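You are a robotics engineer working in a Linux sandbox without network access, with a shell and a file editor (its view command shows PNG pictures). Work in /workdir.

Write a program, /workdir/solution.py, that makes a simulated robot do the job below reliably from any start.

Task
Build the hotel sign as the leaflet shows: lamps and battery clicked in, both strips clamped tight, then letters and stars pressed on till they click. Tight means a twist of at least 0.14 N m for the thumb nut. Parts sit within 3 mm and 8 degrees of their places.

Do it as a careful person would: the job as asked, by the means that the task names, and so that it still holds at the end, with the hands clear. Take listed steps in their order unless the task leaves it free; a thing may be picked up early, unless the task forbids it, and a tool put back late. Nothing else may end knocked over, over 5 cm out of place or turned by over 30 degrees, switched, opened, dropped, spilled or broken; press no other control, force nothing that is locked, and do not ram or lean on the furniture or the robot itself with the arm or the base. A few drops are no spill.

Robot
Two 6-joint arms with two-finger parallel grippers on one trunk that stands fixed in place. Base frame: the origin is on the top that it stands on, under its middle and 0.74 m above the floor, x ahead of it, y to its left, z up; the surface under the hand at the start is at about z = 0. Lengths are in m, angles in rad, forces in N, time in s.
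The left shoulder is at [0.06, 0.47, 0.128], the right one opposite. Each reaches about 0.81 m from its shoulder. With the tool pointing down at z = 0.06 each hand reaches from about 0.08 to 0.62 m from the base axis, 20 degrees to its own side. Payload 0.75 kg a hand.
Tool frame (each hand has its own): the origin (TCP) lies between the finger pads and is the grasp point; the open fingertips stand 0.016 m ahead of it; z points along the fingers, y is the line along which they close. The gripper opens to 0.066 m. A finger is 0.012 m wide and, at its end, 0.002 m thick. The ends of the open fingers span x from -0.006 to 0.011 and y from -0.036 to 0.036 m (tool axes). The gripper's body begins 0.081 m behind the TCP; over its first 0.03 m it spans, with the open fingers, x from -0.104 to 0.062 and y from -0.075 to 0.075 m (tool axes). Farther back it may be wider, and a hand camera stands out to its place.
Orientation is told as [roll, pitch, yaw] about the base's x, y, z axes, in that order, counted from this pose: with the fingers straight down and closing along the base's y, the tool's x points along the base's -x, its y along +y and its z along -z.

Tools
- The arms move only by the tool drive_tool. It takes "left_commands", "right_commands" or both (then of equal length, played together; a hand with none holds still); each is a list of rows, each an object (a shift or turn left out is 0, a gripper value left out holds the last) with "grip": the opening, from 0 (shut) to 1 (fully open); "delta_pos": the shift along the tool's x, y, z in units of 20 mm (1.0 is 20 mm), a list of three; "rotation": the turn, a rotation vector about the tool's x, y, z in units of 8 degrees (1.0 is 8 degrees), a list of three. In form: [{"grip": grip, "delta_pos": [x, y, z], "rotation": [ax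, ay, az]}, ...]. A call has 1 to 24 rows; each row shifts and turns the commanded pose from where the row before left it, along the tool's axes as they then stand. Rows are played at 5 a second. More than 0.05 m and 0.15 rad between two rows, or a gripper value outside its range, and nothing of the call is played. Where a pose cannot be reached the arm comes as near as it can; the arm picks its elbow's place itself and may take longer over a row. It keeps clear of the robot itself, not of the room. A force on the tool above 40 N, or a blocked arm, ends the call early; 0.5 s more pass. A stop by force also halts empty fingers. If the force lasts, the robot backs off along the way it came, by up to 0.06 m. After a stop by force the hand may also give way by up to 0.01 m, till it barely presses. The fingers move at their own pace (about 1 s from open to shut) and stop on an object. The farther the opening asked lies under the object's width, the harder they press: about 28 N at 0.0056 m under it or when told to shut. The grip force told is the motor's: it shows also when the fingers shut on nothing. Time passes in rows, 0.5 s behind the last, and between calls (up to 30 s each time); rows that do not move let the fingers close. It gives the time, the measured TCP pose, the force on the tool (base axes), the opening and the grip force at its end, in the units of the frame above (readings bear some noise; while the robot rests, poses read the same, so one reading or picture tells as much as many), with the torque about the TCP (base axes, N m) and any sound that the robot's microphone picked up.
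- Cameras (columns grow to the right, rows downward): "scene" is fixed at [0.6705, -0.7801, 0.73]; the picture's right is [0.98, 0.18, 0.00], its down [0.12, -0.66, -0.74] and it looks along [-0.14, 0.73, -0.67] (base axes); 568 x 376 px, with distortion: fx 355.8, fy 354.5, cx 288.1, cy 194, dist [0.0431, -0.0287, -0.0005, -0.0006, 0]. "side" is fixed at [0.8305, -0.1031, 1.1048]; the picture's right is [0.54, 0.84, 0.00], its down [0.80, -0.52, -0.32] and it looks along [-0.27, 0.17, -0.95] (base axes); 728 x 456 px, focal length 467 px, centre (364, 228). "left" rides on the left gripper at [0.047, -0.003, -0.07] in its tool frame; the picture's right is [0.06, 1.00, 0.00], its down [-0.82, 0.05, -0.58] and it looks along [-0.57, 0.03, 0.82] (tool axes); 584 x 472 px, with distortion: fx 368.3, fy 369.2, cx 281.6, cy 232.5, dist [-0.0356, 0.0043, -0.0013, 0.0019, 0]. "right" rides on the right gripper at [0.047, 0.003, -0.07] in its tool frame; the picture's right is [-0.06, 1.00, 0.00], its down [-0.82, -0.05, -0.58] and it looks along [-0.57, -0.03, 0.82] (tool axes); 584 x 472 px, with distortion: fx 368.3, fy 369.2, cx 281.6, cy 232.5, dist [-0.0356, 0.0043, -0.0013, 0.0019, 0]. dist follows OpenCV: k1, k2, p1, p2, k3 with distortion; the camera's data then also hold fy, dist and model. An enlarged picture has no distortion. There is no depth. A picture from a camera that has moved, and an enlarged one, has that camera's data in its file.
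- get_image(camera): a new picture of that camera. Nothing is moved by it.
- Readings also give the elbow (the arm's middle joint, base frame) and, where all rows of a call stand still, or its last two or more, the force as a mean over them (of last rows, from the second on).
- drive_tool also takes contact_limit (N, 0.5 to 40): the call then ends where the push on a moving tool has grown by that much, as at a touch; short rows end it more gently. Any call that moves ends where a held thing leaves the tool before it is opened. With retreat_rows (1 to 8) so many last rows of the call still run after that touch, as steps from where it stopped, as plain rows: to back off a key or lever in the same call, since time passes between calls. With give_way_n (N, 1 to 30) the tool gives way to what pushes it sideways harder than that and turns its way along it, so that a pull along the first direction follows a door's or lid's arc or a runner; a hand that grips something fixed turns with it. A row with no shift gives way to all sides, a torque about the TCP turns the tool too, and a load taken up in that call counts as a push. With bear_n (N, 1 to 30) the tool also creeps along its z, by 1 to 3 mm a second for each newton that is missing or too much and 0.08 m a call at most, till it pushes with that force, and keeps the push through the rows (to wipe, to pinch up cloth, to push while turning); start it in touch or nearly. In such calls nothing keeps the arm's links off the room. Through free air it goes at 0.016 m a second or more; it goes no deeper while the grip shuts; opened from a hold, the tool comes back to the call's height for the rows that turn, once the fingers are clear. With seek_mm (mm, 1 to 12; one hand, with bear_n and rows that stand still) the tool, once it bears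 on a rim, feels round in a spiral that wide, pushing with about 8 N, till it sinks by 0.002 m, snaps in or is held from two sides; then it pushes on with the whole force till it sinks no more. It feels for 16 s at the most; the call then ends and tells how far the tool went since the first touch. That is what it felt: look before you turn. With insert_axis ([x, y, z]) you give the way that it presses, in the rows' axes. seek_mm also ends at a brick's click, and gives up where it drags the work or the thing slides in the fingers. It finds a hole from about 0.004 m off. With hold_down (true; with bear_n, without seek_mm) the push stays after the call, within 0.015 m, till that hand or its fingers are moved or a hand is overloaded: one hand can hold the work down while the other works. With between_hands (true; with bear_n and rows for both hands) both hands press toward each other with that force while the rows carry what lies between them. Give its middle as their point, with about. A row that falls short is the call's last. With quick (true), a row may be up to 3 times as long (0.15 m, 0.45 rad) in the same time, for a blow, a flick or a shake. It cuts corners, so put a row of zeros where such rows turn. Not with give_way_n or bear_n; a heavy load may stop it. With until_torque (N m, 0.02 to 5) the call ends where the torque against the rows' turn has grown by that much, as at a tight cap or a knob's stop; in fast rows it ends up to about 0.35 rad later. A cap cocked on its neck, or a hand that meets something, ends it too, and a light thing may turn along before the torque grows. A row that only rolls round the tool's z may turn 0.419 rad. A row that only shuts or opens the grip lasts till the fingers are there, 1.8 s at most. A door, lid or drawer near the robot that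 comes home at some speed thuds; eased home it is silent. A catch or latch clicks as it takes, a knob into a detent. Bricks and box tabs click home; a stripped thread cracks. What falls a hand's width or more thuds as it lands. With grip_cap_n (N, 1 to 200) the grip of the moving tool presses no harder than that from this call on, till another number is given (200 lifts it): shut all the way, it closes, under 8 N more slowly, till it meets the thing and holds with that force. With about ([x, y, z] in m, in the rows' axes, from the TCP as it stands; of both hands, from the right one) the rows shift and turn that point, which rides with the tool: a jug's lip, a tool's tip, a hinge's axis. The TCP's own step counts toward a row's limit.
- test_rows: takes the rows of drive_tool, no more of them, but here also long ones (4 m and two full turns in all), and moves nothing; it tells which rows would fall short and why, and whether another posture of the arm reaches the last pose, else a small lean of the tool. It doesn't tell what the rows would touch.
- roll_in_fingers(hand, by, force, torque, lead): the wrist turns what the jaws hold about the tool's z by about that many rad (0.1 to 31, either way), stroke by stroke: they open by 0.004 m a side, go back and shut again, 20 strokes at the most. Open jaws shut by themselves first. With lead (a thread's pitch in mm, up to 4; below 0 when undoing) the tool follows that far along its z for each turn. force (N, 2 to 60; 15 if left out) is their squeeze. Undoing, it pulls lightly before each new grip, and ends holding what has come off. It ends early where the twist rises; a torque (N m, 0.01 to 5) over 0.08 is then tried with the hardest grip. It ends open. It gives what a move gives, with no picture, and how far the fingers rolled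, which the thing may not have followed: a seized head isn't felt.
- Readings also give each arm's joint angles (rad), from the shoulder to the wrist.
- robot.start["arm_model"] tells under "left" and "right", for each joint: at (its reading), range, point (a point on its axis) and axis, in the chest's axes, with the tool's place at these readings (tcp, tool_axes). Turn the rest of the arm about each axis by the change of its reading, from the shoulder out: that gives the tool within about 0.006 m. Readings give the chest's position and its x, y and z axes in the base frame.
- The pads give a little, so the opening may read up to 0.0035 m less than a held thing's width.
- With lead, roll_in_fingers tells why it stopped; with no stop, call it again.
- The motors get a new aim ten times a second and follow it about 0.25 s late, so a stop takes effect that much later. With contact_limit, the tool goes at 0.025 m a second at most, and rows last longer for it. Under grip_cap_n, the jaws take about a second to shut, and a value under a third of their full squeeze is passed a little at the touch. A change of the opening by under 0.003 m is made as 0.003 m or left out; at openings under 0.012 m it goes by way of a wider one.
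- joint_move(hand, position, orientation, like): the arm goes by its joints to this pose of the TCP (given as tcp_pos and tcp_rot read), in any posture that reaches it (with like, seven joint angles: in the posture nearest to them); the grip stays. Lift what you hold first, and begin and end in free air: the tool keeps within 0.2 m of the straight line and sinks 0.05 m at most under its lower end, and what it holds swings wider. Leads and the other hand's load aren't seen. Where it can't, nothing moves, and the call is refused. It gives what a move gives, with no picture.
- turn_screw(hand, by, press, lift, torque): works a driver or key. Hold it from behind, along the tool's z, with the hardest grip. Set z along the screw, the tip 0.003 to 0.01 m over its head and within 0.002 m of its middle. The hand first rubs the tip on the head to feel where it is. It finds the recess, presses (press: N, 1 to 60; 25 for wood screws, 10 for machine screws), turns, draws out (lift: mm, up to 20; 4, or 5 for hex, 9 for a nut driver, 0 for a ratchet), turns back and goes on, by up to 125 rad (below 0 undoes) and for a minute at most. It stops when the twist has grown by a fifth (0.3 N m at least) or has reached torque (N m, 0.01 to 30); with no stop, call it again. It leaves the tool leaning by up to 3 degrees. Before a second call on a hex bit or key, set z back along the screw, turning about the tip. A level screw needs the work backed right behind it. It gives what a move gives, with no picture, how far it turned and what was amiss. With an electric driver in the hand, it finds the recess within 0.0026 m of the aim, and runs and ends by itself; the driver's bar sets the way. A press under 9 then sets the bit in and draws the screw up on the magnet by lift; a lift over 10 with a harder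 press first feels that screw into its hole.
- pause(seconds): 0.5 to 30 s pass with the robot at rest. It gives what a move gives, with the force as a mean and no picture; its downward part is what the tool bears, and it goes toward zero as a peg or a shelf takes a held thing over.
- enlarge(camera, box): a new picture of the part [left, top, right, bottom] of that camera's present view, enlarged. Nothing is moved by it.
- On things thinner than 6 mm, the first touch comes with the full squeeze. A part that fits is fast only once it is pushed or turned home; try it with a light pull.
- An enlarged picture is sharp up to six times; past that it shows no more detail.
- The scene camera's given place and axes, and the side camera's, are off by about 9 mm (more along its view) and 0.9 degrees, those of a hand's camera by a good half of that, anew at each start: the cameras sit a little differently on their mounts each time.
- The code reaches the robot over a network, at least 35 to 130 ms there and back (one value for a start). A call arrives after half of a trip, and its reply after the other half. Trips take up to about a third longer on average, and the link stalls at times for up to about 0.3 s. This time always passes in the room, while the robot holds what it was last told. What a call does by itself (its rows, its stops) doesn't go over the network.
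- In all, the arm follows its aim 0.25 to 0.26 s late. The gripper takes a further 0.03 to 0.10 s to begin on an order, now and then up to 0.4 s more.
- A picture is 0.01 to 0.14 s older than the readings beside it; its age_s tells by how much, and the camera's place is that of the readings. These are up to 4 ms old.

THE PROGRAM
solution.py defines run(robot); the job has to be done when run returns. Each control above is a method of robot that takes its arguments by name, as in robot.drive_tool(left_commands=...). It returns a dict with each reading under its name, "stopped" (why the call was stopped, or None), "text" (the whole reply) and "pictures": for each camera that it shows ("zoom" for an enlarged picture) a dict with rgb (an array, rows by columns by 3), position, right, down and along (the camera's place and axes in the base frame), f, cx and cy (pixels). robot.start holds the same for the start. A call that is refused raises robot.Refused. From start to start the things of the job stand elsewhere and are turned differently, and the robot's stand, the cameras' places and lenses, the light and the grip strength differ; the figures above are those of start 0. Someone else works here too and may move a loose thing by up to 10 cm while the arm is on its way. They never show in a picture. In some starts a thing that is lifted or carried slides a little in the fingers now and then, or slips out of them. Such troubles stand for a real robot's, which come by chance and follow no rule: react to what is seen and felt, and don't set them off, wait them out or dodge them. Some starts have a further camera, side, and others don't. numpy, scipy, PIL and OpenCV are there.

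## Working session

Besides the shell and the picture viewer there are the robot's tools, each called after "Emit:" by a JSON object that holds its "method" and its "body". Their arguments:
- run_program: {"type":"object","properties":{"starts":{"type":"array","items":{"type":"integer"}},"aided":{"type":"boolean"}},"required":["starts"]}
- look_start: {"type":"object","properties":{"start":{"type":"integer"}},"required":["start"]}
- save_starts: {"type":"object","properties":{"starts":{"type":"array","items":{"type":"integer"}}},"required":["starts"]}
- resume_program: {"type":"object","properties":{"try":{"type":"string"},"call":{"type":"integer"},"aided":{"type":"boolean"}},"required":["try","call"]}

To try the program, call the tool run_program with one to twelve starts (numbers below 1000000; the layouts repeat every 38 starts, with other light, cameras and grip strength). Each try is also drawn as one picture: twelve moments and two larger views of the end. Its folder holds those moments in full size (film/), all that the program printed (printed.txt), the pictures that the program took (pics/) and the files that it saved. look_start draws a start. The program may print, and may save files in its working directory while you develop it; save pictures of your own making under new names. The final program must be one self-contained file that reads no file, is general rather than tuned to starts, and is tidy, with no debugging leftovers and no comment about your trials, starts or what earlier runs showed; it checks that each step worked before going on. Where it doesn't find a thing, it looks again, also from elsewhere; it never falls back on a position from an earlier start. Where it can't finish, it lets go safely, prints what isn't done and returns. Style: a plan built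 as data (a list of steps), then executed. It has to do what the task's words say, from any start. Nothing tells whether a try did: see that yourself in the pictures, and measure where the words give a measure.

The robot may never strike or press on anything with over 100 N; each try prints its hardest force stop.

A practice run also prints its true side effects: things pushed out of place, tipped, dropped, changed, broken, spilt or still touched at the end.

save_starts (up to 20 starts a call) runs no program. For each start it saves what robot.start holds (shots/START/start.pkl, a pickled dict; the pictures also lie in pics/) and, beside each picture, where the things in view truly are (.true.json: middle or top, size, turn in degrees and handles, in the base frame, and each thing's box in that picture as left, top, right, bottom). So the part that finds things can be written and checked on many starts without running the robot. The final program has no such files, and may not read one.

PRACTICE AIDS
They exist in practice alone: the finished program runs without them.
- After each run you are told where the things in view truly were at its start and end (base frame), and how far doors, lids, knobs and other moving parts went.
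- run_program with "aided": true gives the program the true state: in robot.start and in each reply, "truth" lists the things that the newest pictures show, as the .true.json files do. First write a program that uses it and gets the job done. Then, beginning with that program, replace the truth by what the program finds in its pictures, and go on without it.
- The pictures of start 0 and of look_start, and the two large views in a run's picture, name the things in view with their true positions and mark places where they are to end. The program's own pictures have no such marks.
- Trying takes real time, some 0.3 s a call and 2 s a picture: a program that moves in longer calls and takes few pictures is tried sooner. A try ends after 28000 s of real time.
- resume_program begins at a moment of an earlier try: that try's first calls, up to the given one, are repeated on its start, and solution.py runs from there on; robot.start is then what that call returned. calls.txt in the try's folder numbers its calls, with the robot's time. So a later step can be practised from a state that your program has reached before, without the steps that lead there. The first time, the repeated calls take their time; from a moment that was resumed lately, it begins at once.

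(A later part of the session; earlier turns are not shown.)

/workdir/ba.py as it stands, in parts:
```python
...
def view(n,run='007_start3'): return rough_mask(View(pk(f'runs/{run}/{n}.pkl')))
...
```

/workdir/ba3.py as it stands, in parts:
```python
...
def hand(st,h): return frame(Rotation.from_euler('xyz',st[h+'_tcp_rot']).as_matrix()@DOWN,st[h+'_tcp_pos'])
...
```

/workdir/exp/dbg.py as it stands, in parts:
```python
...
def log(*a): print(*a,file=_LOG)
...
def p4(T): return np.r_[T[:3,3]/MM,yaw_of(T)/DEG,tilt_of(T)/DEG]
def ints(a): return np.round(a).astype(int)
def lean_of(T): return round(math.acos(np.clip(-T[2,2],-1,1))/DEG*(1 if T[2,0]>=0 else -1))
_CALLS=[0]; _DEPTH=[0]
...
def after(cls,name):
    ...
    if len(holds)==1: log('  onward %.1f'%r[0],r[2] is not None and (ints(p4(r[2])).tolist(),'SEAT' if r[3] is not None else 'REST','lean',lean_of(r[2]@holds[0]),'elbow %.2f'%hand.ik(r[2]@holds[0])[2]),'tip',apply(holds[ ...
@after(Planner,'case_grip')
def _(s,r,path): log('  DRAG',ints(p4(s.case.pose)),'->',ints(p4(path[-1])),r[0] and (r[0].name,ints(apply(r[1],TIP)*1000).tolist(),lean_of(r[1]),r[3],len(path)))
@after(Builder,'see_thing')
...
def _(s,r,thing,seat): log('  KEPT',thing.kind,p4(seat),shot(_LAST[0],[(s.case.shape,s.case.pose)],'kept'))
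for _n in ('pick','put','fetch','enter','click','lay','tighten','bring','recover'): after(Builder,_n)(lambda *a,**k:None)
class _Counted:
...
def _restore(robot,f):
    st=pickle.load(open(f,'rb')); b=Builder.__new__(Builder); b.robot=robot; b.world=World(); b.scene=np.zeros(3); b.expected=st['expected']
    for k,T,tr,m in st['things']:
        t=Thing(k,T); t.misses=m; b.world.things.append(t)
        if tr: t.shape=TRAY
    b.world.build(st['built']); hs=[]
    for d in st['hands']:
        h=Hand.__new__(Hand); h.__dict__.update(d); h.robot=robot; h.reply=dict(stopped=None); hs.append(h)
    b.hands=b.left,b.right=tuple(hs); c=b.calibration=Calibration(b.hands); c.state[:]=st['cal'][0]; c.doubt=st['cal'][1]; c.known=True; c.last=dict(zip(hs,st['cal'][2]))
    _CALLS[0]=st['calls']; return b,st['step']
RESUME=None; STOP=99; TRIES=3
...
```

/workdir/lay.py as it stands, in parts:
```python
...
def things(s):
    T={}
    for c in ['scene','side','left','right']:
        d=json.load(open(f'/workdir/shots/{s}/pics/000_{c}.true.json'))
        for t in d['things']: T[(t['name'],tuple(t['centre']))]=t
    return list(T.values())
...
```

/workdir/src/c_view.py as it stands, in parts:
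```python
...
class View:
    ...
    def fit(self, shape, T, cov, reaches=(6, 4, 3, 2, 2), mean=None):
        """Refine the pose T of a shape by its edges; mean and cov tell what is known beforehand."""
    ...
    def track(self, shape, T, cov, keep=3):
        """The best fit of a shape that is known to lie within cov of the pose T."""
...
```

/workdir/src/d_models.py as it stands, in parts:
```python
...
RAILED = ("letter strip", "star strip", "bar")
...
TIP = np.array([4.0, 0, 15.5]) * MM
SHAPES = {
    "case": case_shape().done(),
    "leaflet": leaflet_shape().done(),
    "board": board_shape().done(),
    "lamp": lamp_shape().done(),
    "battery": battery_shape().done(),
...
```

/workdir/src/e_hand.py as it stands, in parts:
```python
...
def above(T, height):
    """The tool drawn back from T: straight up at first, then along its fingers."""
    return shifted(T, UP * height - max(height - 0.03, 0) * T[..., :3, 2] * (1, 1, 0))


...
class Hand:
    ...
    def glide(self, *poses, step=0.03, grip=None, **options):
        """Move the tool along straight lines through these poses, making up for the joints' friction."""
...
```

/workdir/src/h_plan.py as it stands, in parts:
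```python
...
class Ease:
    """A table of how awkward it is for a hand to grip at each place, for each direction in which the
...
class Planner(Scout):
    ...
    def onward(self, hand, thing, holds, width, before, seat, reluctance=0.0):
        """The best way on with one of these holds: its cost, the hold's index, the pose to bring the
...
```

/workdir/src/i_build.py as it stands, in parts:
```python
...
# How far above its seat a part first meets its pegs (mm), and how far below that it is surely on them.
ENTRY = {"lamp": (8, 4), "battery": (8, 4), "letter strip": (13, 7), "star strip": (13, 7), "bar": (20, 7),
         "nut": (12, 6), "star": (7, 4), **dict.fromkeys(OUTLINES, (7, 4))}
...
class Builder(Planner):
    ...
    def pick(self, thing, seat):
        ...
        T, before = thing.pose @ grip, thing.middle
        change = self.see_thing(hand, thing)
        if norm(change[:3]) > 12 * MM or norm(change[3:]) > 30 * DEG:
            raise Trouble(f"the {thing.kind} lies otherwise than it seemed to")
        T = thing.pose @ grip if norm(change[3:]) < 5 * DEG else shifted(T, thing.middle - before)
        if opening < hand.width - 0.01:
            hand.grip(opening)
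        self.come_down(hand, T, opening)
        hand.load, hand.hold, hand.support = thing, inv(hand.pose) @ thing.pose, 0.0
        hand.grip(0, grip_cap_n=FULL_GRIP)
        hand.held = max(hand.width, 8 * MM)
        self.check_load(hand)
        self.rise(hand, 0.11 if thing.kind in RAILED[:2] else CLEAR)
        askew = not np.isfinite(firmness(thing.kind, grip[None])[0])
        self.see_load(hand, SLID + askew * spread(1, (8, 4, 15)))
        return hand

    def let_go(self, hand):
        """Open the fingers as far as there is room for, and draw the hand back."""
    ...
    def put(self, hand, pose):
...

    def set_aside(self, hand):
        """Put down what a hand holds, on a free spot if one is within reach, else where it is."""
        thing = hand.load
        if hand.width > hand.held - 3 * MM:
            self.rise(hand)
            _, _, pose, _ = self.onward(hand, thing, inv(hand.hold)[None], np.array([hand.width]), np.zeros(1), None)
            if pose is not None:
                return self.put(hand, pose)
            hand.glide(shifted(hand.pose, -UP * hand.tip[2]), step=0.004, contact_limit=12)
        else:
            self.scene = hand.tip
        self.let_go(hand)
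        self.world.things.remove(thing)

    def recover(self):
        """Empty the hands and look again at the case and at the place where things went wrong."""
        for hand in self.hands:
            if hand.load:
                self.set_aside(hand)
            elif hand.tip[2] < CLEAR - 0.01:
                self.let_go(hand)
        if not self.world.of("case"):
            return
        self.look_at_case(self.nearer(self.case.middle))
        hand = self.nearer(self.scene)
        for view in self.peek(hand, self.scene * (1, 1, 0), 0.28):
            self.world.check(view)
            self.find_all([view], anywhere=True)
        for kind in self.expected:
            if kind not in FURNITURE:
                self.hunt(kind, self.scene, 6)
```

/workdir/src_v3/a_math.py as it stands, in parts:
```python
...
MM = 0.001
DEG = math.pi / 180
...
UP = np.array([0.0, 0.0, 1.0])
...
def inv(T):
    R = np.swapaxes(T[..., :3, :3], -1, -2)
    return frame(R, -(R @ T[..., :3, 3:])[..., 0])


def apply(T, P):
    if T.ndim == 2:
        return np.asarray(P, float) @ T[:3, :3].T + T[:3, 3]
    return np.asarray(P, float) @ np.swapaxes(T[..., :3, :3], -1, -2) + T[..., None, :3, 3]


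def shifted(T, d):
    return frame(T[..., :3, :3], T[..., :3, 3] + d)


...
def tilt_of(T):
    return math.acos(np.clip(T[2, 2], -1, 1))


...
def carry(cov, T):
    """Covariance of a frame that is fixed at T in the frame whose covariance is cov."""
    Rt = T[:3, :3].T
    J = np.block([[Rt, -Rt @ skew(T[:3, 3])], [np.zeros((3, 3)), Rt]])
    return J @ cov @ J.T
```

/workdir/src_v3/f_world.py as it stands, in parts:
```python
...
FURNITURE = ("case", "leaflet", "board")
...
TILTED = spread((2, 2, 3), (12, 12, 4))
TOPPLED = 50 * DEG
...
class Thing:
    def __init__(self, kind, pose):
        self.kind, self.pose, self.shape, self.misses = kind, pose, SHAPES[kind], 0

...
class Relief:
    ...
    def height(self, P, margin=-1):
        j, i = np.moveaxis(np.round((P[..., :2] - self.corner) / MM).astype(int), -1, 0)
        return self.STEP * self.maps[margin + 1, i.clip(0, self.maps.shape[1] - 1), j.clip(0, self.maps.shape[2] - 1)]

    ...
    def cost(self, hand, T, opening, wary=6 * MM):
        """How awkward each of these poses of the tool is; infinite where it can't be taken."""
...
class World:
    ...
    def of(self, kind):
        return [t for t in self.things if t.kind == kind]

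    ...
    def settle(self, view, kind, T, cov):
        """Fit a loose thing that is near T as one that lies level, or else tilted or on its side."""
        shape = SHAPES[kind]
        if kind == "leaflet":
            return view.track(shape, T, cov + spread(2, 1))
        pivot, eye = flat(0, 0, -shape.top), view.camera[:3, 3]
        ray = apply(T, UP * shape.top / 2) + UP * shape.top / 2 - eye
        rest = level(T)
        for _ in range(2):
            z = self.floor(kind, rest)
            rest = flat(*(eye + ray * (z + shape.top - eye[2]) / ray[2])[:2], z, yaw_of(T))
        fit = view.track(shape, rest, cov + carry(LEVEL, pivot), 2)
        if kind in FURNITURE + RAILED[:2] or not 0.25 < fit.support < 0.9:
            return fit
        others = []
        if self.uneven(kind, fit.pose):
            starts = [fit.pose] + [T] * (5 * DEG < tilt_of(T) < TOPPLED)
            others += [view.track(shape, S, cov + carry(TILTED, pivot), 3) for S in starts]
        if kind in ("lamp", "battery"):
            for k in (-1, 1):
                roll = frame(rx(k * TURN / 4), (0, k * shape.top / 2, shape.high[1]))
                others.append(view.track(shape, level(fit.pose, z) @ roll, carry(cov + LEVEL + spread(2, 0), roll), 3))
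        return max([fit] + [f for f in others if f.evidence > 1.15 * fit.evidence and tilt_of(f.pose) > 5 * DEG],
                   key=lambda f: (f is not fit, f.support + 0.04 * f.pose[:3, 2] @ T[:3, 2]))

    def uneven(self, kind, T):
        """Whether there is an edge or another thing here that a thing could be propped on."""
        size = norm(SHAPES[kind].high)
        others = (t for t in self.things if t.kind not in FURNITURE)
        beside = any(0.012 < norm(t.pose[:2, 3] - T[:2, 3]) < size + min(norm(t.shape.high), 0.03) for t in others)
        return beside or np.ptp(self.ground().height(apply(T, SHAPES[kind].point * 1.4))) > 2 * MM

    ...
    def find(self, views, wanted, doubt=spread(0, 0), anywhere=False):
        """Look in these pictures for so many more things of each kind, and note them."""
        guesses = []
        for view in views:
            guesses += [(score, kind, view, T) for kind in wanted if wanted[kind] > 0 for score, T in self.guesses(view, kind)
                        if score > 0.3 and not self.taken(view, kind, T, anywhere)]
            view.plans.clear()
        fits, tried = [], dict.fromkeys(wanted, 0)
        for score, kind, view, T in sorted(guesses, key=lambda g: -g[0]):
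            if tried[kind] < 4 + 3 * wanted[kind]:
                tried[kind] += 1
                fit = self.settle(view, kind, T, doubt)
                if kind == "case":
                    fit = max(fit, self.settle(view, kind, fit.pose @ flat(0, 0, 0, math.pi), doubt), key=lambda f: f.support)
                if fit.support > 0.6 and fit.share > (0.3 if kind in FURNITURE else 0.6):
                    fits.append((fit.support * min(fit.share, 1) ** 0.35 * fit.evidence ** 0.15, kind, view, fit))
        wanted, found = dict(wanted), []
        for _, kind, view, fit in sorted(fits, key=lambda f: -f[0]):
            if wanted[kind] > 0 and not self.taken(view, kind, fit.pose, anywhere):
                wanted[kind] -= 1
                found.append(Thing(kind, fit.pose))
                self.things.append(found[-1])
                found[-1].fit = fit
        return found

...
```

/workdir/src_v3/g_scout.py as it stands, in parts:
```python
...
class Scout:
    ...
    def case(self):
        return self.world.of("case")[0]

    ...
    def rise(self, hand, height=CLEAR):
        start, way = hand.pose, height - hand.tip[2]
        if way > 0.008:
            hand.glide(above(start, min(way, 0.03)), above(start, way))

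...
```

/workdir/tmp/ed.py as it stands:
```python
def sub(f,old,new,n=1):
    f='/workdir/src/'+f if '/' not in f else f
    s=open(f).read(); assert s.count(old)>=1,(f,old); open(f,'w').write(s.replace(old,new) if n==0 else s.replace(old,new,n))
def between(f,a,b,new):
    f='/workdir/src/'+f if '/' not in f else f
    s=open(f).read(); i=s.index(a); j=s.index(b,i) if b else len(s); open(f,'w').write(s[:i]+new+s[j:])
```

```bash
cd /workdir && cat > tmp/e.py <<'E'
import sys; sys.path.insert(0,'/workdir/tmp')
from ed import *
between('f_world.py',"        if kind in FURNITURE + RAILED[:2] or not 0.25","        if kind in (\"lamp\", \"battery\"):",'''        tilted = 5 * DEG < tilt_of(T) < TOPPLED
        if kind in FURNITURE + RAILED[:2] or not 0.25 * (not tilted) <= fit.support < 0.9:
            return fit
        others = []
        if tilted or fit.support < 0.7 or self.uneven(kind, fit.pose):
            others += [view.track(shape, S, cov + carry(TILTED, pivot), 3) for S in [fit.pose] + [T] * tilted]
''')
sub('f_world.py',"        return max([fit] + [f for f in others if f.evidence > 1.15 * fit.evidence and tilt_of(f.pose) > 5 * DEG],\n                   key=lambda f: (f is not fit, f.support + 0.04 * f.pose[:3, 2] @ T[:3, 2]))",
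"        others = [f for f in others if f.evidence > 1.15 * fit.evidence and tilt_of(f.pose) > 5 * DEG and f.pose[2, 3] > -5 * MM]\n        return max(others, key=lambda f: f.support + 0.04 * f.pose[:3, 2] @ T[:3, 2], default=fit)")
sub('f_world.py',"                if fit.support > 0.6 and fit.share > (0.3 if kind in FURNITURE else 0.6):",
"                whole = fit.share > 0.3 if kind in FURNITURE else fit.share > 0.6 and fit.pose[2, 3] > -8 * MM\n                if fit.support > 0.6 and whole:")
sub('f_world.py',"self.kind, self.pose, self.shape, self.misses = kind, pose, SHAPES[kind], 0","self.kind, self.pose, self.origin, self.shape, self.misses = kind, pose, pose, SHAPES[kind], 0")
sub('i_build.py','"lamp": (8, 4), "battery": (8, 4)','"lamp": (7.4, 4), "battery": (7.4, 4)')
sub('i_build.py',"        hand.load, hand.hold, hand.support = thing, inv(hand.pose) @ thing.pose, 0.0\n","        hand.load, hand.hold, hand.support, thing.origin = thing, inv(hand.pose) @ thing.pose, 0.0, thing.pose\n")
between('i_build.py',"    def set_aside(self, hand):","    def recover(self):",'''    def set_aside(self, hand):
        """Put down what a hand holds: on a free spot, where it came from, or else right below the hand."""
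        thing = hand.load
        if hand.width > hand.held - 3 * MM:
            self.rise(hand)
            relief = self.world.relief(thing)
            _, _, pose, _ = self.onward(hand, thing, inv(hand.hold)[None], np.array([hand.width]), np.zeros(1), None)
            for pose in [pose] * (pose is not None) + [thing.origin]:
                free = (relief.height(apply(pose, thing.shape.point), 1) < pose[2, 3] + 5 * MM).all()
                if free and np.isfinite(relief.cost(hand, above(pose, 3 * MM) @ inv(hand.hold), hand.width)):
                    return self.put(hand, pose)
            P = np.vstack([apply(hand.pose @ hand.hold, thing.shape.point), hand.tip])
            hand.glide(shifted(hand.pose, -UP * (P[:, 2] - relief.height(P, 1)).min()), step=0.008)
        self.scene = hand.tip
        self.let_go(hand)
        self.world.things.remove(thing)

''')
sub('/workdir/exp/dbg.py',"""@after(Planner,'case_grip')
def _(s,r,path): log('  DRAG',ints(p4(s.case.pose)),'->',ints(p4(path[-1])),r[0] and (r[0].name,ints(apply(r[1],TIP)*1000).tolist(),lean_of(r[1]),r[3],len(path)))""",
"""@after(Planner,'case_drag')
def _(s,r,*a): log('  DRAG',ints(p4(s.case.pose)),r and ('->',ints(p4(r[3][-1])).tolist(),r[0].name,ints(apply(r[1],TIP)*1000).tolist(),'lean',lean_of(r[1]),len(r[3])))""")
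sub('/workdir/exp/dbg.py',"    _CALLS[0]=st['calls']; return b,st['step']","    b.ease={h:Ease(h,b.world.of('leaflet')) for h in b.hands}\n    _CALLS[0]=st['calls']; return b,st['step']")
sub('/workdir/exp/dbg.py',"'bring','recover')","'bring','drag','recover')")
E
python3 tmp/e.py && ./mk.sh exp/none.py && echo ok
```

```text
ok
```

Emit:
{"method": "run_program", "body": {"starts": [3,27,1,5]}}

```text
start 3: the program ran to its end; ended at 587 s after 522 calls; force stops 0; side effects: none; picture: runs/021_start3/film.png
truly, at the start (base frame, m): light box case middle [0.424, -0.127, 0.024], turned -106.0 degrees; letter strip middle [0.48, -0.443, 0.022], turned 180.0 degrees; star strip middle [0.48, -0.525, 0.022], turned 180.0 degrees; clamp bar middle [0.41, -0.379, 0.02], turned 90.0 degrees; clamp bar middle [0.41, -0.327, 0.02], turned 90.0 degrees; lamp module middle [0.448, 0.153, 0.013], turned -6.0 degrees; lamp module middle [0.324, 0.314, 0.01], turned -88.0 degrees; lamp module middle [0.429, 0.33, 0.01], turned -172.0 degrees; lamp module middle [0.352, 0.264, 0.013], turned -165.0 degrees; battery pack middle [0.535, -0.355, 0.014], turned 90.0 degrees; thumb nut middle [0.582, -0.386, 0.013], turned 121.0 degrees; thumb nut middle [0.6, -0.328, 0.013], turned 90.0 degrees; h-shaped letter middle [0.517, 0.195, 0.013], turned 90.0 degrees; o-shaped letter middle [0.588, 0.136, 0.013], turned -97.0 degrees; t-shaped letter middle [0.586, 0.302, 0.013], turned 69.0 degrees; e-shaped letter middle [0.348, 0.139, 0.013], turned 125.0 degrees
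truly, at the end (base frame, m): light box case middle [0.369, -0.084, 0.024], turned -87.0 degrees; letter strip middle [0.334, -0.086, 0.028], turned -87.0 degrees; star strip middle [0.404, -0.083, 0.028], turned -87.0 degrees; clamp bar middle [0.492, -0.039, 0.004], turned -60.0 degrees; clamp bar middle [0.362, 0.048, 0.031], turned 93.0 degrees; lamp module middle [0.402, -0.052, 0.013], turned -88.0 degrees; lamp module middle [0.33, -0.009, 0.013], turned 93.0 degrees; lamp module middle [0.338, -0.161, 0.013], turned -89.0 degrees; lamp module middle [0.334, -0.085, 0.013], turned -87.0 degrees; battery pack middle [0.407, -0.144, 0.014], turned -87.0 degrees; thumb nut middle [0.582, -0.386, 0.013], turned 121.0 degrees; thumb nut middle [0.6, -0.328, 0.013], turned 90.0 degrees; h-shaped letter middle [0.517, 0.195, 0.013], turned 90.0 degrees; o-shaped letter middle [0.588, 0.136, 0.013], turned -97.0 degrees; t-shaped letter middle [0.586, 0.302, 0.013], turned 69.0 degrees; e-shaped letter middle [0.348, 0.139, 0.013], turned 125.0 degrees
lay on the star strip: the star strip isn't where it was
lay on a clamp bar: the bar has slipped out of the fingers
lay on a clamp bar: the bar can't be made out in the fingers
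lay on a clamp bar: no way is seen to bring the bar to its place
lay on a clamp bar: no way is seen to bring the bar to its place
FAILED at 11 lay on a clamp bar

start 27: the program ran to its end; ended at 612 s after 516 calls; force stops 0; side effects: none; picture: runs/021_start27/film.png
truly, at the start (base frame, m): light box case middle [0.548, 0.084, 0.024], turned 175.0 degrees; letter strip middle [0.53, -0.293, 0.022], turned 180.0 degrees; star strip middle [0.53, -0.375, 0.022], turned 180.0 degrees; clamp bar middle [0.429, -0.224, 0.019], turned 88.0 degrees; clamp bar middle [0.46, -0.177, 0.02], turned 90.0 degrees; lamp module middle [0.539, 0.211, 0.011], turned -105.0 degrees; lamp module middle [0.445, 0.359, 0.013], turned 101.0 degrees; lamp module middle [0.392, 0.348, 0.013], turned -31.0 degrees; lamp module middle [0.348, 0.409, 0.007], turned -2.0 degrees; battery pack middle [0.565, -0.172, 0.014], turned 161.0 degrees; thumb nut middle [0.65, -0.23, 0.013], turned 90.0 degrees; thumb nut middle [0.65, -0.178, 0.013], turned 90.0 degrees; h-shaped letter middle [0.603, 0.355, 0.013], turned 38.0 degrees; o-shaped letter middle [0.67, 0.28, 0.013], turned 7.0 degrees; t-shaped letter middle [0.642, 0.425, 0.013], turned 90.0 degrees; e-shaped letter middle [0.538, 0.317, 0.013], turned -8.0 degrees
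truly, at the end (base frame, m): light box case middle [0.65, 0.187, 0.023], turned 29.0 degrees; letter strip middle [0.666, 0.156, 0.027], turned 28.0 degrees; star strip middle [0.633, 0.218, 0.027], turned 28.0 degrees; clamp bar middle [0.766, 0.25, 0.029], turned 29.0 degrees; clamp bar middle [0.535, 0.125, 0.031], turned 29.0 degrees; lamp module middle [0.607, 0.203, 0.013], turned 27.0 degrees; lamp module middle [0.6, 0.119, 0.012], turned -151.0 degrees; lamp module middle [0.667, 0.156, 0.012], turned 29.0 degrees; lamp module middle [0.734, 0.192, 0.011], turned -151.0 degrees; battery pack middle [0.688, 0.247, 0.012], turned 29.0 degrees; thumb nut middle [0.535, 0.124, 0.047], turned 45.0 degrees; thumb nut middle [0.65, -0.178, 0.013], turned 90.0 degrees; h-shaped letter middle [0.571, 0.39, 0.013], turned 41.0 degrees; o-shaped letter middle [0.641, 0.318, 0.013], turned 6.0 degrees; t-shaped letter middle [0.607, 0.461, 0.013], turned 92.0 degrees; e-shaped letter middle [0.506, 0.351, 0.013], turned -7.0 degrees
tighten that nut: the case can't be made out
tighten that nut: the case can't be made out
tighten that nut: the case can't be made out
FAILED at 13 tighten that nut

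start 1: the program ran to its end; ended at 411 s after 386 calls; force stops 6, the hardest at 49 N; side effects: hotel battery is still touched; picture: runs/021_start1/film.png
truly, at the start (base frame, m): light box case middle [0.543, -0.051, 0.024], turned 26.0 degrees; letter strip middle [0.543, -0.338, 0.022], turned -179.0 degrees; star strip middle [0.544, -0.42, 0.022], turned -179.0 degrees; clamp bar middle [0.472, -0.275, 0.02], turned 91.0 degrees; clamp bar middle [0.472, -0.223, 0.02], turned 91.0 degrees; lamp module middle [0.395, 0.164, 0.011], turned -146.0 degrees; lamp module middle [0.456, 0.3, 0.013], turned -113.0 degrees; lamp module middle [0.414, 0.395, 0.013], turned -152.0 degrees; lamp module middle [0.351, 0.42, 0.007], turned -120.0 degrees; battery pack middle [0.618, -0.23, 0.014], turned 63.0 degrees; thumb nut middle [0.556, -0.224, 0.013], turned -98.0 degrees; thumb nut middle [0.679, -0.23, 0.013], turned 123.0 degrees; h-shaped letter middle [0.544, 0.359, 0.013], turned 91.0 degrees; o-shaped letter middle [0.652, 0.249, 0.013], turned 106.0 degrees; t-shaped letter middle [0.657, 0.332, 0.013], turned -4.0 degrees; e-shaped letter middle [0.633, 0.16, 0.011], turned 76.0 degrees
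truly, at the end (base frame, m): light box case middle [0.423, -0.017, 0.024], turned -70.0 degrees; letter strip middle [0.543, -0.338, 0.022], turned -179.0 degrees; star strip middle [0.544, -0.42, 0.022], turned -179.0 degrees; clamp bar middle [0.472, -0.275, 0.02], turned 91.0 degrees; clamp bar middle [0.472, -0.223, 0.02], turned 91.0 degrees; lamp module middle [0.415, -0.1, 0.013], turned 111.0 degrees; lamp module middle [0.364, 0.043, 0.013], turned -71.0 degrees; lamp module middle [0.39, -0.029, 0.013], turned -71.0 degrees; lamp module middle [0.445, 0.023, 0.013], turned -70.0 degrees; battery pack middle [0.474, -0.066, 0.077], turned 114.0 degrees; thumb nut middle [0.556, -0.224, 0.013], turned -98.0 degrees; thumb nut middle [0.679, -0.23, 0.013], turned 123.0 degrees; h-shaped letter middle [0.544, 0.359, 0.013], turned 91.0 degrees; o-shaped letter middle [0.652, 0.249, 0.013], turned 106.0 degrees; t-shaped letter middle [0.657, 0.332, 0.013], turned -4.0 degrees; e-shaped letter middle [0.633, 0.16, 0.011], turned 76.0 degrees
click in the battery: the battery has slipped out of the fingers
click in the battery: the battery doesn't go on
click in the battery: the battery lies badly in the fingers
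FAILED at 7 click in the battery

start 5: the program crashed; ended at 1835 s after 1608 calls; force stops 2, the hardest at 40 N; side effects: none; picture: runs/021_start5/film.png
truly, at the start (base frame, m): light box case middle [0.527, 0.02, 0.024], turned 21.0 degrees; letter strip middle [0.53, -0.343, 0.022], turned 180.0 degrees; star strip middle [0.53, -0.425, 0.022], turned -180.0 degrees; clamp bar middle [0.46, -0.279, 0.02], turned 90.0 degrees; clamp bar middle [0.46, -0.227, 0.02], turned 90.0 degrees; lamp module middle [0.378, 0.213, 0.012], turned -24.0 degrees; lamp module middle [0.342, 0.416, 0.007], turned 164.0 degrees; lamp module middle [0.431, 0.362, 0.013], turned -44.0 degrees; lamp module middle [0.464, 0.426, 0.011], turned 31.0 degrees; battery pack middle [0.574, -0.273, 0.014], turned 147.0 degrees; thumb nut middle [0.65, -0.28, 0.013], turned 90.0 degrees; thumb nut middle [0.65, -0.228, 0.013], turned 90.0 degrees; h-shaped letter middle [0.58, 0.308, 0.013], turned 106.0 degrees; o-shaped letter middle [0.672, 0.19, 0.013], turned -74.0 degrees; t-shaped letter middle [0.666, 0.376, 0.013], turned -146.0 degrees; e-shaped letter middle [0.483, 0.279, 0.013], turned 51.0 degrees
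truly, at the end (base frame, m): light box case middle [0.523, 0.234, 0.024], turned 65.0 degrees; letter strip middle [0.555, 0.219, 0.028], turned 65.0 degrees; star strip middle [0.491, 0.249, 0.028], turned 65.0 degrees; clamp bar middle [0.468, 0.114, 0.031], turned 65.0 degrees; clamp bar middle [0.579, 0.351, 0.031], turned 65.0 degrees; lamp module middle [0.523, 0.15, 0.013], turned -115.0 degrees; lamp module middle [0.479, 0.221, 0.013], turned 65.0 degrees; lamp module middle [0.555, 0.219, 0.013], turned -114.0 degrees; lamp module middle [0.588, 0.287, 0.013], turned 65.0 degrees; battery pack middle [0.518, 0.305, 0.014], turned 65.0 degrees; thumb nut middle [0.467, 0.115, 0.042], turned 99.0 degrees; thumb nut middle [0.579, 0.352, 0.042], turned -113.0 degrees; h-shaped letter middle [0.37, 0.468, 0.013], turned 119.0 degrees; o-shaped letter middle [0.434, 0.403, 0.013], turned -49.0 degrees; t-shaped letter middle [0.427, 0.557, 0.013], turned -139.0 degrees; e-shaped letter middle [0.267, 0.423, 0.013], turned 74.0 degrees
click in the battery: the arm was stopped on its way
click in the battery: the battery has slid in the fingers
tighten that nut: the case can't be made out
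Traceback (most recent call last):
  File "solution.py", line 2236, in run
    if not perform(b,step,TRIES): print('FAILED at',k,step.title); log('FAILED'); return
           ~~~~~~~^^^^^^^^^^^^^^
  File "solution.py", line 2090, in perform
    step.skill(builder, *step.arguments)
    ~~~~~~~~~~^^^^^^^^^^^^^^^^^^^^^^^^^^
  File "solution.py", line 2153, in g
    try: r=f(s,*a,**k)
           ~^^^^^^^^^^
  File "solution.py", line 1972, in bring
    drag, urgency = self.case_drag(jobs, list(later), urgency), 0.0
                    ~~~~~~~~~~~~~~^^^^^^^^^^^^^^^^^^^^^^^^^^^^
  File "solution.py", line 2153, in g
    try: r=f(s,*a,**k)
           ~^^^^^^^^^^
  File "solution.py", line 1638, in case_drag
    for loss, grip, path in self.case_moves(jobs, later):
                            ~~~~~~~~~~~~~~~^^^^^^^^^^^^^
  File "solution.py", line 1619, in case_moves
    cost = (spent[:, None, None, None] + cost).reshape(len(states), -1)
ValueError: cannot reshape array of size 0 into shape (0,newaxis)
```

View /workdir/runs/021_start5/film.png

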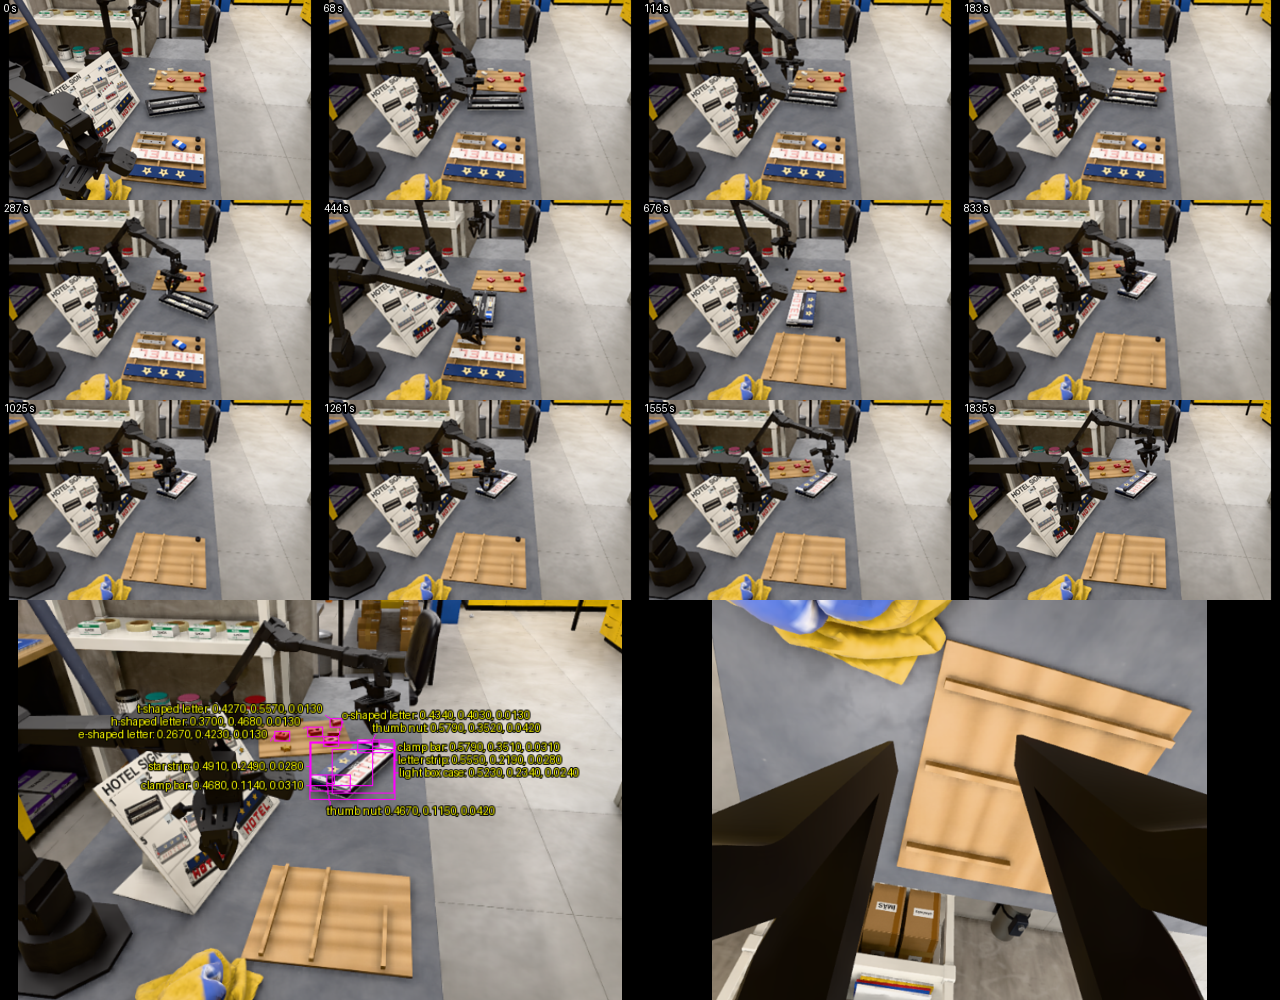

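```bash
cd /workdir; grep -n "REFUSED\|TROUBLE\|STEP\|DRAG\|KEPT" runs/021_start5/log.txt | cut -c1-200
```

```text
1:STEP 0 look round call 0 t 0.0 cpu 1 MB 114
39:STEP 1 set the case within reach call 38 t 49.0 cpu 28 MB 213
40:  DRAG [525  21   0  21   0] ('->', [544, 75, 0, -5, 0], 'left', [-132, 35, 14], 'lean', -8, 8)
53:  DRAG [541  73   0  -5   0] ('->', [503, 72, 0, 1, 0], 'left', [-132, 34, 14], 'lean', 15, 3)
66:  DRAG [509  78   0   1   0] ('->', [501, 85, 0, -1, 0], 'left', [-132, 35, 14], 'lean', 8, 1)
78:  DRAG [502  84   0  -1   0] ('->', [506, 91, 0, -4, 0], 'left', [-132, 35, 14], 'lean', 8, 1)
90:  DRAG [505  91   0  -4   0] None
91:STEP 2 click in a lamp call 93 t 117.2 cpu 38 MB 239
127:  KEPT lamp [-76.  -35.    6.9   0.    0. ] v039
128:STEP 3 click in a lamp call 126 t 148.7 cpu 41 MB 239
158:  KEPT lamp [  0.  -35.    6.9   0.    0. ] v049
159:STEP 4 click in a lamp call 153 t 176.7 cpu 43 MB 239
222:  KEPT lamp [ 76.  -35.    6.9   0.    0. ] v073
223:STEP 5 click in a lamp call 213 t 230.7 cpu 50 MB 239
252:  KEPT lamp [-30.   35.    6.9   0.    0. ] v083
253:STEP 6 set the case within reach call 239 t 257.5 cpu 52 MB 239
254:  DRAG [501  92   0  -5   0] ('->', [528, 7, 0, -5, 0], 'left', [2, 0, 14], 'lean', -28, 6)
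269:  DRAG [525  30   0  -4   0] ('->', [600, 44, 0, -27, 0], 'left', [-132, 35, 14], 'lean', 8, 8)
282:  DRAG [593  39   0 -29   0] ('->', [557, -27, 0, -29, 0], 'left', [2, 0, 14], 'lean', -37, 5)
295:  DRAG [563 -15   0 -27   0] ('->', [542, -1, 0, -31, 0], 'left', [-132, -36, 14], 'lean', 22, 2)
307:  DRAG [544   0   0 -30   0] ('->', [438, -15, 0, -80, 0], 'right', [132, -33, 15], 'lean', -33, 15)
323:  DRAG [441 -23   0 -80   0] ('->', [479, -17, 0, -87, 0], 'left', [-54, 0, 13], 'lean', 15, 3)
336:  DRAG [469 -21   0 -89   0] None
337:STEP 7 click in the battery call 331 t 360.2 cpu 68 MB 245
351:!!! REFUSED joint_move it found no way there; nothing moved
353:!!! TROUBLE in enter the arm was stopped on its way v099
373:!!! REFUSED joint_move it found no way there; nothing moved
376:!!! TROUBLE in enter the battery has slid in the fingers v106
424:  KEPT battery [62.  35.   6.9  0.   0. ] v122
425:STEP 8 lay on the letter strip call 406 t 439.1 cpu 74 MB 245
438:!!! REFUSED joint_move it found no way there; nothing moved
453:  KEPT letter strip [  0.4 -35.5  22.    0.1   0. ] v131
454:STEP 9 lay on the star strip call 432 t 471.5 cpu 78 MB 245
514:  KEPT star strip [ 0.  35.3 22.   0.   0. ] v153
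515:STEP 10 lay on a clamp bar call 487 t 523.8 cpu 87 MB 245
546:!!! REFUSED joint_move it found no way there; nothing moved
604:  KEPT bar [-131.4   -0.5   27.    -0.3    0. ] v188
605:STEP 11 lay on a clamp bar call 572 t 602.8 cpu 101 MB 245
639:  KEPT bar [130.7   0.4  27.    0.1   0. ] v200
640:STEP 12 put on a thumb nut call 604 t 633.2 cpu 106 MB 245
652:!!! REFUSED joint_move it found no way there; nothing moved
699:  KEPT nut [-131.     0.    39.5    0.     0. ] v214
700:STEP 13 tighten that nut call 657 t 696.3 cpu 111 MB 245
713:!!! TROUBLE in over_nut the case can't be made out v219
1342:STEP 14 put on a thumb nut call 1290 t 1451.8 cpu 144 MB 245
1356:!!! REFUSED joint_move it found no way there; nothing moved
1389:  KEPT nut [131.    0.   38.5 120.    0. ] v275
1390:STEP 15 tighten that nut call 1333 t 1501.3 cpu 147 MB 245
1660:STEP 16 set the case within reach call 1602 t 1834.7 cpu 163 MB 245
```

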